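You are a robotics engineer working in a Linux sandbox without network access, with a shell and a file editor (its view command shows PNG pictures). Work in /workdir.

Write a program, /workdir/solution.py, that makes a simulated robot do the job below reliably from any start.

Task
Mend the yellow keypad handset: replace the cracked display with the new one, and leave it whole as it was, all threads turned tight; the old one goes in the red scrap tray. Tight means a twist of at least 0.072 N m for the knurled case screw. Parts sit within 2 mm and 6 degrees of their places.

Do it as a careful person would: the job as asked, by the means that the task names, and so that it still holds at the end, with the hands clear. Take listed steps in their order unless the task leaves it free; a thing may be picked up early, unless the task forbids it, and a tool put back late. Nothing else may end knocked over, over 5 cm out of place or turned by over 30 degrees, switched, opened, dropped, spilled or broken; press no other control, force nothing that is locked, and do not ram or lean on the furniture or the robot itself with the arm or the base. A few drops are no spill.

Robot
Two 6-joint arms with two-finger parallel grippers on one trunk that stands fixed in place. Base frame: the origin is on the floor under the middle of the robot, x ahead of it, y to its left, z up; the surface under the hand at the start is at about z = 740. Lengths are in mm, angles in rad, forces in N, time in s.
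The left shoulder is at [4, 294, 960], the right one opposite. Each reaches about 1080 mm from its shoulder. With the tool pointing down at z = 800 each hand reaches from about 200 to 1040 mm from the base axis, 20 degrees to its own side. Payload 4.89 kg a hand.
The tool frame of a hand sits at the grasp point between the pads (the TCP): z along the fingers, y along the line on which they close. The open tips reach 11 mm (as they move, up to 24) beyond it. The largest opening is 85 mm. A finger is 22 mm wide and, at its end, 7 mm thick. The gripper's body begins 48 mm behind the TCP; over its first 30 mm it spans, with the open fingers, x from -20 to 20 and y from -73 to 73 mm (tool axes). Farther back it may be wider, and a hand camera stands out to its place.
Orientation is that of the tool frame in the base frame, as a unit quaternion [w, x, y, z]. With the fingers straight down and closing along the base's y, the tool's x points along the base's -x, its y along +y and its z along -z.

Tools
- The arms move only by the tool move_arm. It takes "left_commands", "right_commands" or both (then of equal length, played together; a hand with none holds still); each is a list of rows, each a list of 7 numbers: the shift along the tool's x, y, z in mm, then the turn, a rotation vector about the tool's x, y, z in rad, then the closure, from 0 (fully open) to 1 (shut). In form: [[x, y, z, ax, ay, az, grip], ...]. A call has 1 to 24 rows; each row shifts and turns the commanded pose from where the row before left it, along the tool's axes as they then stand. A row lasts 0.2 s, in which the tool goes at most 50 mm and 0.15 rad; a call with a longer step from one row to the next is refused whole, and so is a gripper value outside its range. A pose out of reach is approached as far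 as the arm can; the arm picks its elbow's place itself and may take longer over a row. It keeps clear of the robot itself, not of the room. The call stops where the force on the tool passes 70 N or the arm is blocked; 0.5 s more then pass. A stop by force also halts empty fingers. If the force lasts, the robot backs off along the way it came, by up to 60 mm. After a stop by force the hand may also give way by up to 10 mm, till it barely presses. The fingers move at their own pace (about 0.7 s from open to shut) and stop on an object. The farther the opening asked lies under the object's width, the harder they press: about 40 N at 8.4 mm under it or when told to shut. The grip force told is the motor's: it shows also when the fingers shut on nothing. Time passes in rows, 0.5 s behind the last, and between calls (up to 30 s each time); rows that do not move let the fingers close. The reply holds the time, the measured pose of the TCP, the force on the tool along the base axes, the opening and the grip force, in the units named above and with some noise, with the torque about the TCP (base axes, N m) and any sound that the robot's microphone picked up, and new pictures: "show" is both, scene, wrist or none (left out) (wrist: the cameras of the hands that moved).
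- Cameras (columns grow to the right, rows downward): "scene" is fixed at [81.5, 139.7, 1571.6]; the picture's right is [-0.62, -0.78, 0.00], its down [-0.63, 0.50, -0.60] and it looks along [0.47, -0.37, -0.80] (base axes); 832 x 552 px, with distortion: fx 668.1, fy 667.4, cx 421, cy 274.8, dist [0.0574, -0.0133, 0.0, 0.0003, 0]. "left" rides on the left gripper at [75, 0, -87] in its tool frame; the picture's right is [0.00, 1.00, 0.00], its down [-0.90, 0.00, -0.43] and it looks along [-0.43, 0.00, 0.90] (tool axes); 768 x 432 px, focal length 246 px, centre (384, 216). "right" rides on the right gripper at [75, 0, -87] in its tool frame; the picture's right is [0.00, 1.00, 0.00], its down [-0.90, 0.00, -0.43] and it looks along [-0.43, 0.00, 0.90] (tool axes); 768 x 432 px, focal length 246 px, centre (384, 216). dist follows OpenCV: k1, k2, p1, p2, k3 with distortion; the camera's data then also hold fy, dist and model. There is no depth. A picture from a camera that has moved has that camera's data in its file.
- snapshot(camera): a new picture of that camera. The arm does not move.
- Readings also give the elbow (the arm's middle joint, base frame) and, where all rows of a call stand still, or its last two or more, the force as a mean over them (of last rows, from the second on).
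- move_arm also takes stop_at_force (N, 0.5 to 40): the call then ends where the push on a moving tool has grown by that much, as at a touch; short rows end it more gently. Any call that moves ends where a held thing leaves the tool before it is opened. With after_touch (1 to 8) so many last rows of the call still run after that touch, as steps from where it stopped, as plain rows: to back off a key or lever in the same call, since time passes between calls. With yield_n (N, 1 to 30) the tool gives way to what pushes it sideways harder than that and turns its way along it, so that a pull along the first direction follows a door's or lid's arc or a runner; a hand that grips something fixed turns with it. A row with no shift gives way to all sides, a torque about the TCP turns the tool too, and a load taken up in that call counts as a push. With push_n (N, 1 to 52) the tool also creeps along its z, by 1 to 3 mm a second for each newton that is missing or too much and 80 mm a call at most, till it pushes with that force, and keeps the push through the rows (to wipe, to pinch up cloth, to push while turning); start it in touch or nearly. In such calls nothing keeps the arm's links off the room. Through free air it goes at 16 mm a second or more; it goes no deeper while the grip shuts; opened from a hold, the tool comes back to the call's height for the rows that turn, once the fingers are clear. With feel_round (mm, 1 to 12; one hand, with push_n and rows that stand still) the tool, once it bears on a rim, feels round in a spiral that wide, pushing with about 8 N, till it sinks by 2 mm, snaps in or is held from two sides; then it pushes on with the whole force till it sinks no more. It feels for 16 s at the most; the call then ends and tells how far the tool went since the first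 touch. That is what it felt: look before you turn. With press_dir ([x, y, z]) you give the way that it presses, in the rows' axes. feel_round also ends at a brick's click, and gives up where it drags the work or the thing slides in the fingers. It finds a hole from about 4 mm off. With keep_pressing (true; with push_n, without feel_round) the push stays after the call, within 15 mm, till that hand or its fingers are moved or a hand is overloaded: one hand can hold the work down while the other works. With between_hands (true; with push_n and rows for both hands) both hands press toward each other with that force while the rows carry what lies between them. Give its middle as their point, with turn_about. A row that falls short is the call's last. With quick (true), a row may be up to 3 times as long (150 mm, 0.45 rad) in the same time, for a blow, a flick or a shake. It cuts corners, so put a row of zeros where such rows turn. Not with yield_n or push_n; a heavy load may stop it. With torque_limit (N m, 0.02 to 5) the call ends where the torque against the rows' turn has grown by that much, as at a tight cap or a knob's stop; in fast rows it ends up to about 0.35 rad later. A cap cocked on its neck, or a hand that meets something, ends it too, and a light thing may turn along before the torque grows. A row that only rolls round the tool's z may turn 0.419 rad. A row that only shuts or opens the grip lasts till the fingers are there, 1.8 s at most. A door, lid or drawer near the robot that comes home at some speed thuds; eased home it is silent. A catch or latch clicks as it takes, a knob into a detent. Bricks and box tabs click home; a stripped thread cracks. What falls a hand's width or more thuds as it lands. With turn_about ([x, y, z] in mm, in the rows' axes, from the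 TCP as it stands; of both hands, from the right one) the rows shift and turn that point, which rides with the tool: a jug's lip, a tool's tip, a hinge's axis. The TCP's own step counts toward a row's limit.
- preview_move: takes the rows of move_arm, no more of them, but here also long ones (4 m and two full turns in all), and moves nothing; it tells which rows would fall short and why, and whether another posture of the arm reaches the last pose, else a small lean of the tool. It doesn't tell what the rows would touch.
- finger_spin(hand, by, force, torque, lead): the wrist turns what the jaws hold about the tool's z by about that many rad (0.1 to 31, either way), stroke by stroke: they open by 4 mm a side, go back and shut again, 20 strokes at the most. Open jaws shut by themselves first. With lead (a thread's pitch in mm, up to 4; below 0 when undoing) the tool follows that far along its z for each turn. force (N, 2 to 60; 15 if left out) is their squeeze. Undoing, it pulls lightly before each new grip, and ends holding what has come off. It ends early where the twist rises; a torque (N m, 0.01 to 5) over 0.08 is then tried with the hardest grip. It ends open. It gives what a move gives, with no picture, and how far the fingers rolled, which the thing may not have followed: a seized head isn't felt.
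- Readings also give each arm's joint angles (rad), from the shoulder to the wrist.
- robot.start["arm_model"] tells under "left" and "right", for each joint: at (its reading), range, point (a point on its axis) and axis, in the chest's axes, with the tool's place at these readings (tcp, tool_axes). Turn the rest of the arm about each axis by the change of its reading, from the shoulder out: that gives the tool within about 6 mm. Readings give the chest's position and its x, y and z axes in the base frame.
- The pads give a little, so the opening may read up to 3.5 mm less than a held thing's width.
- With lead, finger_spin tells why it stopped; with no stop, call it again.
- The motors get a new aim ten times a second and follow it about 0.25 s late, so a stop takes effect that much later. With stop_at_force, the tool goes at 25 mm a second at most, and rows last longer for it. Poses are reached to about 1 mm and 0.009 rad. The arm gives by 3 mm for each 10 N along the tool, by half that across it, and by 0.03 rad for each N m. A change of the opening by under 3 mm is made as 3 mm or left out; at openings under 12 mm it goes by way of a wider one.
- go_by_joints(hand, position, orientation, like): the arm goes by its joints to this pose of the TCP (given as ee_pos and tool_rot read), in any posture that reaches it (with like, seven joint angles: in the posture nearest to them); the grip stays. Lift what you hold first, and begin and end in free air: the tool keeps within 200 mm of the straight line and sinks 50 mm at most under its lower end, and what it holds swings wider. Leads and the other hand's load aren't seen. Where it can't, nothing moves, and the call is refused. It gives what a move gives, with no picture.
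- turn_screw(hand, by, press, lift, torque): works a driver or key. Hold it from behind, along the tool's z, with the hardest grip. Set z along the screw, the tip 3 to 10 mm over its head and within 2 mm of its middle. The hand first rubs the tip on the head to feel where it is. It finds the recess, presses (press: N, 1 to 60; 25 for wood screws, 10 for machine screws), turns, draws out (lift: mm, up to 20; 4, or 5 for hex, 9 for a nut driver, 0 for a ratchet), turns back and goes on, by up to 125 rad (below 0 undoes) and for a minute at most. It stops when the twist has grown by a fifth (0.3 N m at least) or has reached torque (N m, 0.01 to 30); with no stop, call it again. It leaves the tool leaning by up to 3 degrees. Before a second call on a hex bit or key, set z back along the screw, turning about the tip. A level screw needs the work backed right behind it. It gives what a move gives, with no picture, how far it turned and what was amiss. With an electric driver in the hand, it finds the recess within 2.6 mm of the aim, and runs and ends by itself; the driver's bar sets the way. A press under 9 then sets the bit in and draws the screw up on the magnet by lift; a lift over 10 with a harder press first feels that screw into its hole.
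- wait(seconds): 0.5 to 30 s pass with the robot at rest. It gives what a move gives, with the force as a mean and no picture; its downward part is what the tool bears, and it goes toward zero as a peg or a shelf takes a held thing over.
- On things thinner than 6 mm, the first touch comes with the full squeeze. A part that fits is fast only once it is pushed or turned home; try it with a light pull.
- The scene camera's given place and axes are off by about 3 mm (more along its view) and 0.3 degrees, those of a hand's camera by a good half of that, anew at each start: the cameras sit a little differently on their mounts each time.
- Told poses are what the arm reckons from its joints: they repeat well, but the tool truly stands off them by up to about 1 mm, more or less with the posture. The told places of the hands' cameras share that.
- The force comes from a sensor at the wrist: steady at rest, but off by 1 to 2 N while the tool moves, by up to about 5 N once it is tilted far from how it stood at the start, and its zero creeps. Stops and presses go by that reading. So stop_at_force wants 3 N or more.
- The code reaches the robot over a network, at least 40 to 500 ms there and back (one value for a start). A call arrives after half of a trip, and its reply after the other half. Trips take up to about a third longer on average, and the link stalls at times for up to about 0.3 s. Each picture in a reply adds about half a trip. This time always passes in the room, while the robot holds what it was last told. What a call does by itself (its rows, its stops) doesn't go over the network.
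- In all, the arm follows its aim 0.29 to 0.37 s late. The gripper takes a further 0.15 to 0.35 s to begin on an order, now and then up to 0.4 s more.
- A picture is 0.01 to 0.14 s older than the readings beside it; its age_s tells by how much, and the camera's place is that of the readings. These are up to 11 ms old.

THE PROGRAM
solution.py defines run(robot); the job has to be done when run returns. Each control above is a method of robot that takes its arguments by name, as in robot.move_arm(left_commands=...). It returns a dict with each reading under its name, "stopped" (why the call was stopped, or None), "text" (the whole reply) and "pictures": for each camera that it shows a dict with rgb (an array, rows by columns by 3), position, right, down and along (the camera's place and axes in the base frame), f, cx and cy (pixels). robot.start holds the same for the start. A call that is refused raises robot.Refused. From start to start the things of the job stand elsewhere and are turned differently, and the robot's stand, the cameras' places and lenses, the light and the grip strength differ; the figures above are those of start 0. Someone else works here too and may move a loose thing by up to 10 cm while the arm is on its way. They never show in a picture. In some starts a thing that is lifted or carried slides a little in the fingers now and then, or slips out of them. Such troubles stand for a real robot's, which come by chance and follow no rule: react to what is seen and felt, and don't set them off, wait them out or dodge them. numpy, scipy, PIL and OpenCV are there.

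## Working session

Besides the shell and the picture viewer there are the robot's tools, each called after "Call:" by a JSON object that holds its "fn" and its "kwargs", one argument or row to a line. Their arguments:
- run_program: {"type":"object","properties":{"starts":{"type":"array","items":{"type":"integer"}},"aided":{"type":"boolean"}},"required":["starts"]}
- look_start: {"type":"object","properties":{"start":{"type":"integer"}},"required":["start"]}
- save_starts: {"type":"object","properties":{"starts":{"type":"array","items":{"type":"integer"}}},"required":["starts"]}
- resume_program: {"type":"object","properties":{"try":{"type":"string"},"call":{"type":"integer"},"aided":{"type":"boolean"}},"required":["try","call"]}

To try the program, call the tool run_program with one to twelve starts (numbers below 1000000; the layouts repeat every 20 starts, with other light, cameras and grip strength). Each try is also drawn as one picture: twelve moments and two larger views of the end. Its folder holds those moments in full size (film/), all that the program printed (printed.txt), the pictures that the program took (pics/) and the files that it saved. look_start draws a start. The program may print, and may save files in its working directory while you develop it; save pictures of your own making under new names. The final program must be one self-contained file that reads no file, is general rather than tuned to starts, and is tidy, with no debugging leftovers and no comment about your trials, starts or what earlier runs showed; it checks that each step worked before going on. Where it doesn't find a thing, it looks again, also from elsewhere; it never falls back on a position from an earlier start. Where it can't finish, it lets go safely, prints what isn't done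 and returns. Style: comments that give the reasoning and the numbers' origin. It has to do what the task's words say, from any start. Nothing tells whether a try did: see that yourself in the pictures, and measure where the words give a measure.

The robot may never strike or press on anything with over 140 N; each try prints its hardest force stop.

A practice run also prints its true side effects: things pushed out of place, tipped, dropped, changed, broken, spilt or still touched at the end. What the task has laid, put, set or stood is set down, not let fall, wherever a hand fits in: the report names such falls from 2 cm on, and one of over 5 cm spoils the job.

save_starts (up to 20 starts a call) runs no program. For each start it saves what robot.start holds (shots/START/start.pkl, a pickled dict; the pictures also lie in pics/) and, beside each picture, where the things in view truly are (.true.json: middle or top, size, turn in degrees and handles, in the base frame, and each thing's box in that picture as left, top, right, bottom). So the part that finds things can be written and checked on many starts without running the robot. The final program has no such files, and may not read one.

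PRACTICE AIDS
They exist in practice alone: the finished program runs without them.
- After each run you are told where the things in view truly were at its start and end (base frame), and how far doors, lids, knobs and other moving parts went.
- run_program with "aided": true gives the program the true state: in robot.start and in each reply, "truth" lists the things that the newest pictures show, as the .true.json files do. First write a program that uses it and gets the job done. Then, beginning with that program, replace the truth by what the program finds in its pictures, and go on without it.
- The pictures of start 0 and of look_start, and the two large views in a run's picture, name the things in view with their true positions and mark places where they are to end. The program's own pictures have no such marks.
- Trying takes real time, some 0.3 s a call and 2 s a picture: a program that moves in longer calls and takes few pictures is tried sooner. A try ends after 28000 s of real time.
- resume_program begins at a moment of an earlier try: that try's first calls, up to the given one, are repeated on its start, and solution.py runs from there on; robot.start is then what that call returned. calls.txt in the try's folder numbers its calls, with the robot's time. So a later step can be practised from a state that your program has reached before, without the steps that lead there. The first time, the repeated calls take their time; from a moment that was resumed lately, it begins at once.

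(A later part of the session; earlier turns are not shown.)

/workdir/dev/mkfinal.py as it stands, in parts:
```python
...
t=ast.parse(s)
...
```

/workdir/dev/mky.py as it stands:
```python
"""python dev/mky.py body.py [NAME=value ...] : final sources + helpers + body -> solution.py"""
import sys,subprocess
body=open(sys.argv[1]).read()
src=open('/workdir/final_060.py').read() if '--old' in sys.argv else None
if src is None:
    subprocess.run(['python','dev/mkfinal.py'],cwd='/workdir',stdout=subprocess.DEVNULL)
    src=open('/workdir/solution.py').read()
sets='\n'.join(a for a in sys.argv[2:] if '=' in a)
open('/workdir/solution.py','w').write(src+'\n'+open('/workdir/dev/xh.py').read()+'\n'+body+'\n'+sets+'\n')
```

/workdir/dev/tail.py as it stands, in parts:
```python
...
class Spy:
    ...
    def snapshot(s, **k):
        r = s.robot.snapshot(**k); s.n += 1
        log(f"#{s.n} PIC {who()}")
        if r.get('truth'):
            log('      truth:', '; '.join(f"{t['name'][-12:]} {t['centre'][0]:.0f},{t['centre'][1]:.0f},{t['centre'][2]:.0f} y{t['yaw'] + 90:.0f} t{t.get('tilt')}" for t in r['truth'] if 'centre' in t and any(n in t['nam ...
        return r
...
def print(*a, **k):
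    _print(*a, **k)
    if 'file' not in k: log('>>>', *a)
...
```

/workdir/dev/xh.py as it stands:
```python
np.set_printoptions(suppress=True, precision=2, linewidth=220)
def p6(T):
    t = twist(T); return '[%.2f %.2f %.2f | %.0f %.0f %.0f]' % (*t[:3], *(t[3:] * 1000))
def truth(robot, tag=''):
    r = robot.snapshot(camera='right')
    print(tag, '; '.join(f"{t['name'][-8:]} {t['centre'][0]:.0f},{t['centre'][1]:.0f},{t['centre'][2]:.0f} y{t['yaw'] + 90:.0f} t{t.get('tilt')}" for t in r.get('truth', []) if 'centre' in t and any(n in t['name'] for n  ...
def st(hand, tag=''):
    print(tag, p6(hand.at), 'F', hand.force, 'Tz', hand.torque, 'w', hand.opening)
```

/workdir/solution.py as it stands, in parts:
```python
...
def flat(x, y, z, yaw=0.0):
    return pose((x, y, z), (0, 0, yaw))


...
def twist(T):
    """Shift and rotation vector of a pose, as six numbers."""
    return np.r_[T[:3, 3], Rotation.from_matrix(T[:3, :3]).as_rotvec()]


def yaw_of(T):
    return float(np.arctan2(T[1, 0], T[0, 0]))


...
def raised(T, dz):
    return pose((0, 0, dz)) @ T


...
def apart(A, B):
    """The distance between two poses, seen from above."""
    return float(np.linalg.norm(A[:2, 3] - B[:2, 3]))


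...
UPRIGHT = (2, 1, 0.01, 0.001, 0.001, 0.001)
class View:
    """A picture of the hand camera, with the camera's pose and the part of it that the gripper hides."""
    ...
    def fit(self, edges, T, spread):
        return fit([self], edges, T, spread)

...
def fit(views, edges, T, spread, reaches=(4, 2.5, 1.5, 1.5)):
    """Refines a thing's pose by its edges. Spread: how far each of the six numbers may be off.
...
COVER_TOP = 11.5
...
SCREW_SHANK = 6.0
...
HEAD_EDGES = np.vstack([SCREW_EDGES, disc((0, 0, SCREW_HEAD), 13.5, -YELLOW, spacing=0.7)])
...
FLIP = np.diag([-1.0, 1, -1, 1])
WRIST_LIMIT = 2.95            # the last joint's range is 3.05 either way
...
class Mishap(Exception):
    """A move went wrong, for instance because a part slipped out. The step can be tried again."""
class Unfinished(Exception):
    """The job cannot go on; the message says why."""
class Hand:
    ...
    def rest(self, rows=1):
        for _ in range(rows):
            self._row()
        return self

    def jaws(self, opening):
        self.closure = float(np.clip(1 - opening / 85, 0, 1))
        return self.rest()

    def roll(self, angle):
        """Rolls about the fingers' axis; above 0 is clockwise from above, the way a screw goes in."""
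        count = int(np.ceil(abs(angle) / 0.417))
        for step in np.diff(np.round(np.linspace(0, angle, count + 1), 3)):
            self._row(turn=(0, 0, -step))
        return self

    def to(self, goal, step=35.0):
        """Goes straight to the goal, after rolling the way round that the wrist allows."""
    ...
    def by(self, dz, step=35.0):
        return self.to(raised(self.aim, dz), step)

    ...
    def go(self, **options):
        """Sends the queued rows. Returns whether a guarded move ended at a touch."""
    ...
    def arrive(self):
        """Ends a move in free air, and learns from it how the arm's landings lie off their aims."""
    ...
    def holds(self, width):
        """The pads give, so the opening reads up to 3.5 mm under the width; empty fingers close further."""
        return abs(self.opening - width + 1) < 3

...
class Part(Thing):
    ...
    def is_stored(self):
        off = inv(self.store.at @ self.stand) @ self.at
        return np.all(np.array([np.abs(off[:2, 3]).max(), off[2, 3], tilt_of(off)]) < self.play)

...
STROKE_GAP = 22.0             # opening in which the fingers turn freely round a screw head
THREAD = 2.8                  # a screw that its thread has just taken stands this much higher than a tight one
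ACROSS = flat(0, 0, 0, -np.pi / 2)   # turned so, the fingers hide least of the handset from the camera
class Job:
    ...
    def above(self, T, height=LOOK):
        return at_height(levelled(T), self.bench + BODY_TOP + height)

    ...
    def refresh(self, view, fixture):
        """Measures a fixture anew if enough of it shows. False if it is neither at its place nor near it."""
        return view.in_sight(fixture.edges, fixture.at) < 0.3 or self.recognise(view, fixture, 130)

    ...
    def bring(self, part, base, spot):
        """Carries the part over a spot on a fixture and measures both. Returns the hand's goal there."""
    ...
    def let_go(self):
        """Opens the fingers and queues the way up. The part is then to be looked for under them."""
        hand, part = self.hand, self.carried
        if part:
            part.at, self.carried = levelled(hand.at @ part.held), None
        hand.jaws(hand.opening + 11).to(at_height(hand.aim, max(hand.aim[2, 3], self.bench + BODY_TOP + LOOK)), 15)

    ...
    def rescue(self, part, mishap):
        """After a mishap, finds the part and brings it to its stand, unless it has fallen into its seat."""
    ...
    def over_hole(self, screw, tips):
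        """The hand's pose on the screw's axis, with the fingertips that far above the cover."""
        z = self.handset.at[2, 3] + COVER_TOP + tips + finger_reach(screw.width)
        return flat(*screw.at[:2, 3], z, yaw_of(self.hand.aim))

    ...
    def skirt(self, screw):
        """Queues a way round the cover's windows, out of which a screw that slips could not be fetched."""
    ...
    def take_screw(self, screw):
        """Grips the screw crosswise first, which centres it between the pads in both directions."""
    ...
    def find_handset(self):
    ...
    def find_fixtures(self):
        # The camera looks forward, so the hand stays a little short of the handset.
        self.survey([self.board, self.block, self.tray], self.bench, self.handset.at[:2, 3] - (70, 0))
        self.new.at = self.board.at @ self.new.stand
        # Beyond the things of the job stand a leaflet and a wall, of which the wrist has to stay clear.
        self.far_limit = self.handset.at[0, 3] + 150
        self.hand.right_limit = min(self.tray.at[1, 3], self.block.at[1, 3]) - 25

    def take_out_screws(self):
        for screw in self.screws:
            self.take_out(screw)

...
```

```bash
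cd /workdir; grep -h "twist .* after" runs/06[01]_*/printed.txt | awk '{print $(NF-1)}' | sort -n | tr '\n' ' '; echo
cat > dev/y_many.py <<'EOF'
import time, json, traceback
HS = (3, 3, 5, 1)
TIPS = (1.4, 3.5)
SOFT = (0, 1)
RAD = 0.8
LIMIT = 1500
_out = open('trials.txt', 'w')
def screws_true(r):
    return [t for t in r.get('truth', []) if 'case screw' in t['name'] and 'centre' in t]
def retake(job, screw, tips):
    hand = job.hand
    hand.jaws(STROKE_GAP).roll(WRIST_LIMIT - hand.wrist).to(job.over_hole(screw, 3.2 + tips), 5).rest(3).go()
    zero = hand.force[2]
    pulls = []
    for k in range(4):
        z0 = hand.at[2, 3]
        hand.jaws(0).roll(-WRIST_LIMIT - hand.wrist).by(4, 2).rest(3).go()
        pulls.append(round(hand.force[2] - zero, 2))
        if hand.force[2] - zero > -1.1 and hand.holds(screw.width):
            job.carried, screw.span = screw, screw.width
            screw.held = flat(0, 0, job.handset.at[2, 3] + COVER_TOP + 3.4 - z0)
            hand.by(6, 3)
            return pulls
        hand.by(-4, 2).jaws(STROKE_GAP).roll(WRIST_LIMIT - hand.wrist).go()
    raise Unfinished('stuck %s' % pulls)
def trial(job, screw, rng, tips, pulls):
    hand, robot = job.hand, job.robot
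    h, soft = float(rng.choice(HS)), int(rng.choice(SOFT))
    goal = job.bring(screw, job.handset, raised(screw.seat, SCREW_SHANK + h) @ ACROSS)
    if np.hypot(*screw.held[:2, 3]) > 1.5:
        raise Mishap('slid')
    a = rng.uniform(0, 2 * np.pi); off = RAD * np.sqrt(rng.uniform()) * np.array([np.cos(a), np.sin(a)])
    aim = flat(*off, 0) @ goal
    hand.to(raised(aim, 3) @ flat(0, 0, 0, 0.022)).to(aim).rest(2).go()
    rec = dict(h=h, soft=soft, tips=tips, pulls=pulls, held=twist(screw.held)[:3].round(2).tolist(), w=hand.opening,
               tip=(hand.at @ screw.held @ flat(0, 0, -SCREW_SHANK))[:3, 3].round(2).tolist(), yaw=round(yaw_of(hand.at), 2),
               hole=(job.handset.at @ screw.seat)[:3, 3].round(2).tolist(), F=hand.force.round(2).tolist(), z=hand.at[2, 3], t=round(time.time() - T0))
    if soft:
        hand.jaws(12.4).rest().go(); rec['w2'] = hand.opening
    job.let_go()
    screw.at = job.handset.at @ screw.seat
    hand.jaws(STROKE_GAP).to(job.above(screw.at @ ACROSS)).arrive()
    r = robot.snapshot(camera='right')
    view = View(r['pictures']['right'], hand.at @ FLIP, hand.opening, hand.mount)
    job.refresh(view, job.handset); screw.at = job.handset.at @ screw.seat
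    T, share = view.fit(HEAD_EDGES, raised(screw.at, THREAD), UPRIGHT)
    c = [t for t in screws_true(r) if apart(flat(*t['centre']), screw.twin.at) > 8]
    rec.update(true=[(t['centre'], t['tilt']) for t in c], head=T[:2, 3].round(2).tolist(), share=round(share, 2),
               parts={t['name'][:7]: (t['centre'], t['tilt']) for t in r['truth'] if 'centre' in t and any(n in t['name'] for n in ('cracked', 'cover', 'body'))})
    rec['ok'] = bool(c) and apart(flat(*c[0]['centre']), screw.at) < 2 and c[0]['tilt'] < 4
    _out.write(json.dumps(rec) + '\n'); _out.flush()
    if rec['ok'] and share > 0.5: screw.at = T
    return rec
def run(robot):
    global T0
    T0 = t0 = time.time()
    job = Job(robot)
    rng = np.random.default_rng(int(robot.start['pictures']['scene']['rgb'].sum()))
    job.find_handset(); job.find_fixtures(); job.take_out_screws()
    hole = job.screws[0].seat
    n = 0
    for screw in job.screws:
        screw.seat = hole
        try:
            stored = True
            while time.time() - t0 < LIMIT:
                try:
                    if stored:
                        job.take_screw(screw); job.skirt(screw); tips = 1.4; pulls = None
                    else:
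                        tips = float(rng.choice(TIPS)); pulls = retake(job, screw, tips)
                    rec = trial(job, screw, rng, tips, pulls); n += 1
                    stored = False
                    if not rec['ok']:
                        if not rec['true'] or rec['true'][0][0][2] < 700: break
                        screw.at = flat(*rec['true'][0][0])
                        raise Mishap('missed')
                except Mishap as m:
                    _out.write(json.dumps(dict(mishap=str(m))) + '\n')
                    job.rescue(screw, None); stored = screw.is_stored()
        except Unfinished as m:
            _out.write(json.dumps(dict(unfinished=str(m))) + '\n')
            job.let_go(); job.hand.go()
            if 'stuck' in str(m): break
    print('trials', n)
EOF
python dev/mky.py dev/y_many.py LIMIT=420; python -c "import ast;ast.parse(open('solution.py').read())"
```

```text
1.0 1.0 1.0 1.0 1.0 1.4 1.4 1.4 1.4 1.4 1.4 1.4 1.4 1.4 1.4 1.4 1.4 1.8 2.8 31.8 31.8 31.8 32.2 32.2 32.2 32.2 32.2 32.2 32.2 32.2 32.2 32.2 32.2 32.2 32.2 32.2 32.2 32.2 32.2 32.2 32.2 32.2 32.2 32.2 32.2 32.2 32.2 32.5 32.5 32.5 32.5 32.5 32.5 32.5 33.2 33.2 33.6 
```

Call:
{"fn": "run_program", "kwargs": {
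  "starts": [125],
  "aided": true
}}

```text
start 125: the program ran to its end; ended at 263 s after 87 calls; force stops 0; side effects: none; picture: runs/064_start125/film.png
truly, at the start (base frame, mm): new display middle [484.0, -98.0, 754.0], turned -90.0 degrees; display retainer middle [635.0, -210.0, 765.0], turned -90.0 degrees; keypad middle [607.0, -210.0, 771.0], turned -90.0 degrees; yellow front cover middle [635.0, -210.0, 768.0], turned -90.0 degrees; knurled case screw middle [574.0, -210.0, 774.0], turned -90.0 degrees; knurled case screw middle [696.0, -210.0, 774.0], turned -90.0 degrees; cracked display middle [655.0, -210.0, 764.0], turned -90.0 degrees; red scrap tray top [675.0, -390.0, 744.0], turned -90.0 degrees; screw block middle [535.0, -360.0, 746.0], turned -90.0 degrees; zoom camera middle [570.0, 159.0, 754.0], turned -90.0 degrees; processor shield middle [515.0, 159.0, 754.0], turned -90.0 degrees; spares board middle [584.0, -38.0, 749.0], turned -90.0 degrees; wide camera middle [570.0, 211.0, 754.0], turned -90.0 degrees; vibration motor middle [515.0, 211.0, 755.0], turned -90.0 degrees; module bracket middle [690.0, 159.0, 754.0], turned -90.0 degrees; lens ring middle [625.0, 211.0, 754.0], turned -90.0 degrees
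truly, at the end (base frame, mm): new display middle [484.0, -98.0, 754.0], turned -90.0 degrees; display retainer middle [635.0, -210.0, 765.0], turned -90.0 degrees; keypad middle [607.0, -210.0, 771.0], turned -90.0 degrees; earpiece capsule middle [682.0, -210.0, 769.0], turned -90.0 degrees; yellow front cover middle [635.0, -210.0, 768.0], turned -90.0 degrees; knurled case screw middle [574.0, -210.0, 778.0], turned -133.0 degrees; knurled case screw middle [535.0, -340.0, 753.0], turned -37.0 degrees; cracked display middle [655.0, -210.0, 764.0], turned -90.0 degrees; red scrap tray top [675.0, -390.0, 744.0], turned -90.0 degrees; handset body middle [635.0, -210.0, 762.0], turned -90.0 degrees; screw block middle [535.0, -360.0, 746.0], turned -90.0 degrees; spares board middle [584.0, -38.0, 749.0], turned -90.0 degrees; red scrap tray middle [675.0, -390.0, 751.0], turned -90.0 degrees; repair leaflet middle [877.0, -307.0, 873.0], turned -90.0 degrees; speaker module middle [515.0, 315.0, 755.0], turned -90.0 degrees; charging port module middle [515.0, 263.0, 755.0], turned -90.0 degrees
trials 1
```

```bash
cd /workdir; cat runs/064_start125/trials.txt
```

```text
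{"h": 3.0, "soft": 1, "tips": 1.4, "pulls": null, "held": [0.09, -0.07, -25.45], "w": 13.6, "tip": [574.32, -210.1, 776.65], "yaw": -1.57, "hole": [574.29, -210.1, 773.56], "F": [0.32, 0.01, -0.2], "z": 808.1, "t": 237, "w2": 12.4, "true": [[[574.0, -210.0, 778.0], 0]], "head": [574.56, -210.42], "share": 0.76, "parts": {"yellow ": [[635.0, -210.0, 768.0], 0], "cracked": [[655.0, -210.0, 764.0], 0], "handset": [[635.0, -210.0, 762.0], 0]}, "ok": true}
{"unfinished": "stuck [np.float64(-2.54), np.float64(-2.39), np.float64(-2.53), np.float64(-2.35)]"}
```

```bash
cd /workdir; python - <<'EOF'
s=open('dev/y_many.py').read()
old=s[s.index('def retake'):s.index('def trial')]
new='''def retake(job, screw, tips):
    hand = job.hand
    hand.jaws(STROKE_GAP).roll(-WRIST_LIMIT - hand.wrist).to(job.over_hole(screw, 3.2 + tips), 5).rest(3).go()
    zero = hand.force[2]
    pulls = []
    hand.jaws(0).by(-1.0).roll(WRIST_LIMIT - hand.wrist).by(1.0).go()
    for k in range(4):
        z0 = hand.at[2, 3]
        hand.jaws(0).roll(-WRIST_LIMIT - hand.wrist).by(4, 2).rest(3).go()
        pulls.append(round(float(hand.force[2] - zero), 2))
        if hand.force[2] - zero > -1.1 and hand.holds(screw.width):
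            job.carried, screw.span = screw, screw.width
            screw.held = flat(0, 0, job.handset.at[2, 3] + COVER_TOP + 3.4 - z0)
            hand.by(6, 3)
            return pulls
        hand.by(-4, 2).jaws(STROKE_GAP).roll(WRIST_LIMIT - hand.wrist).go()
    raise Unfinished('stuck %s' % pulls)
'''
open('dev/y_many.py','w').write(s.replace(old,new))
EOF
python dev/mky.py dev/y_many.py LIMIT=480
```

```text
(no output)
```

Call:
{"fn": "run_program", "kwargs": {
  "starts": [125],
  "aided": true
}}

```text
start 125: the program ran to its end; ended at 447 s after 152 calls; force stops 0; side effects: none; picture: runs/065_start125/film.png
truly, at the start (base frame, mm): new display middle [484.0, -98.0, 754.0], turned -90.0 degrees; display retainer middle [635.0, -210.0, 765.0], turned -90.0 degrees; keypad middle [607.0, -210.0, 771.0], turned -90.0 degrees; yellow front cover middle [635.0, -210.0, 768.0], turned -90.0 degrees; knurled case screw middle [574.0, -210.0, 774.0], turned -90.0 degrees; knurled case screw middle [696.0, -210.0, 774.0], turned -90.0 degrees; cracked display middle [655.0, -210.0, 764.0], turned -90.0 degrees; red scrap tray top [675.0, -390.0, 744.0], turned -90.0 degrees; screw block middle [535.0, -360.0, 746.0], turned -90.0 degrees; zoom camera middle [570.0, 159.0, 754.0], turned -90.0 degrees; processor shield middle [515.0, 159.0, 754.0], turned -90.0 degrees; spares board middle [584.0, -38.0, 749.0], turned -90.0 degrees; wide camera middle [570.0, 211.0, 754.0], turned -90.0 degrees; vibration motor middle [515.0, 211.0, 755.0], turned -90.0 degrees; module bracket middle [690.0, 159.0, 754.0], turned -90.0 degrees; lens ring middle [625.0, 211.0, 754.0], turned -90.0 degrees
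truly, at the end (base frame, mm): new display middle [484.0, -98.0, 754.0], turned -90.0 degrees; display retainer middle [635.0, -210.0, 765.0], turned -90.0 degrees; keypad middle [607.0, -210.0, 771.0], turned -90.0 degrees; earpiece capsule middle [682.0, -210.0, 769.0], turned -90.0 degrees; yellow front cover middle [635.0, -210.0, 768.0], turned -90.0 degrees; knurled case screw middle [574.0, -210.0, 778.0], turned -62.0 degrees; knurled case screw middle [535.0, -340.0, 753.0], turned -37.0 degrees; cracked display middle [655.0, -210.0, 764.0], turned -89.0 degrees; red scrap tray top [675.0, -390.0, 744.0], turned -90.0 degrees; handset body middle [635.0, -210.0, 762.0], turned -90.0 degrees; screw block middle [535.0, -360.0, 746.0], turned -90.0 degrees; spares board middle [584.0, -38.0, 749.0], turned -90.0 degrees; red scrap tray middle [675.0, -390.0, 751.0], turned -90.0 degrees; repair leaflet middle [877.0, -307.0, 873.0], turned -90.0 degrees; speaker module middle [515.0, 315.0, 755.0], turned -90.0 degrees; charging port module middle [515.0, 263.0, 755.0], turned -90.0 degrees
trials 10
```

```bash
cd /workdir; cat runs/065_start125/trials.txt
```

```text
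{"h": 3.0, "soft": 1, "tips": 1.4, "pulls": null, "held": [-0.19, -0.12, -25.95], "w": 13.6, "tip": [574.58, -210.71, 776.25], "yaw": -1.57, "hole": [573.96, -209.82, 773.36], "F": [0.61, 0.33, -0.06], "z": 808.2, "t": 236, "w2": 12.4, "true": [[[574.0, -210.0, 778.0], 0]], "head": [574.46, -209.88], "share": 0.77, "parts": {"yellow ": [[635.0, -210.0, 768.0], 0], "cracked": [[655.0, -210.0, 764.0], 0], "handset": [[635.0, -210.0, 762.0], 0]}, "ok": true}
{"h": 3.0, "soft": 0, "tips": 1.4, "pulls": [-0.51], "held": [-0.28, -0.43, -25.34], "w": 13.6, "tip": [573.89, -210.42, 776.76], "yaw": -1.57, "hole": [574.1, -210.3, 773.36], "F": [0.01, -0.22, -0.21], "z": 808.1, "t": 265, "true": [[[574.0, -210.0, 778.0], 0]], "head": [574.29, -209.66], "share": 0.77, "parts": {"yellow ": [[635.0, -210.0, 768.0], 0], "cracked": [[655.0, -210.0, 764.0], 0], "handset": [[635.0, -210.0, 762.0], 0]}, "ok": true}
{"h": 3.0, "soft": 0, "tips": 3.5, "pulls": [-0.11], "held": [-0.64, -0.09, -27.64], "w": 13.6, "tip": [574.01, -209.06, 776.26], "yaw": -1.57, "hole": [573.83, -209.89, 773.36], "F": [0.82, -0.34, -0.31], "z": 809.9, "t": 294, "true": [[[574.0, -210.0, 778.0], 0]], "head": [574.27, -210.09], "share": 0.76, "parts": {"yellow ": [[635.0, -210.0, 768.0], 0], "cracked": [[655.0, -210.0, 764.0], 0], "handset": [[635.0, -210.0, 762.0], 0]}, "ok": true}
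{"h": 3.0, "soft": 0, "tips": 1.4, "pulls": [-2.62, -0.69], "held": [-0.44, -0.32, -25.64], "w": 13.6, "tip": [574.17, -210.26, 776.56], "yaw": -1.57, "hole": [573.66, -209.91, 773.36], "F": [0.48, -0.5, -0.21], "z": 808.2, "t": 333, "true": [[[574.0, -210.0, 778.0], 0]], "head": [574.32, -209.85], "share": 0.76, "parts": {"yellow ": [[635.0, -210.0, 768.0], 0], "cracked": [[655.0, -210.0, 764.0], 0], "handset": [[635.0, -210.0, 762.0], 0]}, "ok": true}
{"h": 3.0, "soft": 0, "tips": 1.4, "pulls": [-0.51], "held": [-0.45, 0.08, -25.24], "w": 13.6, "tip": [574.48, -209.55, 775.76], "yaw": -1.57, "hole": [573.7, -210.22, 773.36], "F": [0.57, -0.41, 0.02], "z": 807.0, "t": 360, "true": [[[574.0, -210.0, 778.0], 0]], "head": [573.98, -210.2], "share": 0.76, "parts": {"yellow ": [[635.0, -210.0, 768.0], 0], "cracked": [[655.0, -210.0, 764.0], 0], "handset": [[635.0, -210.0, 762.0], 0]}, "ok": true}
{"h": 3.0, "soft": 0, "tips": 1.4, "pulls": [-0.73], "held": [-0.79, -0.4, -25.14], "w": 13.6, "tip": [573.55, -209.37, 776.06], "yaw": -1.57, "hole": [573.79, -210.34, 773.36], "F": [0.67, -0.12, -0.19], "z": 807.2, "t": 387, "true": [[[574.0, -210.0, 778.0], 0]], "head": [574.01, -210.39], "share": 0.75, "parts": {"yellow ": [[635.0, -210.0, 768.0], 0], "cracked": [[655.0, -210.0, 764.0], 0], "handset": [[635.0, -210.0, 762.0], 0]}, "ok": true}
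{"h": 3.0, "soft": 1, "tips": 3.5, "pulls": [-0.38], "held": [-0.52, -0.46, -26.84], "w": 13.6, "tip": [573.19, -209.42, 775.96], "yaw": -1.57, "hole": [573.69, -210.46, 773.36], "F": [0.54, -0.15, 0.0], "z": 808.8, "t": 415, "w2": 12.4, "true": [[[574.0, -210.0, 778.0], 0]], "head": [574.17, -210.49], "share": 0.74, "parts": {"yellow ": [[635.0, -210.0, 768.0], 0], "cracked": [[655.0, -210.0, 764.0], 0], "handset": [[635.0, -210.0, 762.0], 0]}, "ok": true}
{"h": 3.0, "soft": 0, "tips": 1.4, "pulls": [0.23], "held": [-0.15, 0.02, -24.84], "w": 13.6, "tip": [573.53, -211.25, 775.96], "yaw": -1.57, "hole": [573.58, -210.81, 773.36], "F": [0.9, 0.39, 0.22], "z": 806.8, "t": 444, "true": [[[574.0, -210.0, 778.0], 0]], "head": [574.35, -209.99], "share": 0.76, "parts": {"yellow ": [[635.0, -210.0, 768.0], 0], "cracked": [[655.0, -210.0, 764.0], 0], "handset": [[635.0, -210.0, 762.0], 0]}, "ok": true}
{"h": 3.0, "soft": 0, "tips": 3.5, "pulls": [-0.02], "held": [-0.05, -0.14, -27.04], "w": 13.6, "tip": [573.2, -210.2, 775.86], "yaw": -1.57, "hole": [573.72, -209.95, 773.36], "F": [0.71, -0.05, 0.02], "z": 808.9, "t": 472, "true": [[[574.0, -210.0, 778.0], 0]], "head": [574.13, -210.56], "share": 0.76, "parts": {"yellow ": [[635.0, -210.0, 768.0], 0], "cracked": [[655.0, -210.0, 764.0], 0], "handset": [[635.0, -210.0, 762.0], 0]}, "ok": true}
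{"h": 3.0, "soft": 0, "tips": 3.5, "pulls": [-0.52], "held": [-0.65, -0.2, -26.94], "w": 13.6, "tip": [574.0, -209.55, 776.76], "yaw": -1.56, "hole": [573.34, -210.01, 773.36], "F": [0.52, -0.23, -0.2], "z": 809.7, "t": 502, "true": [[[574.0, -210.0, 778.0], 0]], "head": [573.95, -210.4], "share": 0.73, "parts": {"yellow ": [[635.0, -210.0, 768.0], 0], "cracked": [[655.0, -210.0, 764.0], 0], "handset": [[635.0, -210.0, 762.0], 0]}, "ok": true}
```

```bash
cd /workdir; cmp solution.py final_060.py; grep -n "^HS\|^TIPS\|^SOFT\|^RAD\|^LIMIT" solution.py; ls runs | tail -4; df -h /workdir | tail -1; nproc
```

```text
1556:HS = (3, 3, 5, 1)
1557:TIPS = (1.4, 3.5)
1558:SOFT = (0, 1)
1559:RAD = 0.8
1560:LIMIT = 1500
1642:LIMIT=480
062_start125
063_start125
064_start125
065_start125
/dev/vda        252G  2.1G   80G   3% /
2cmp: EOF on ‘final_060.py’ after byte 78772, line 1544
```

```bash
cd /workdir; python dev/mky.py dev/y_many.py LIMIT=2400 "HS=(1,3,5)" RAD=1.7; tail -4 solution.py
```

```text
LIMIT=2400
HS=(1,3,5)
RAD=1.7
```

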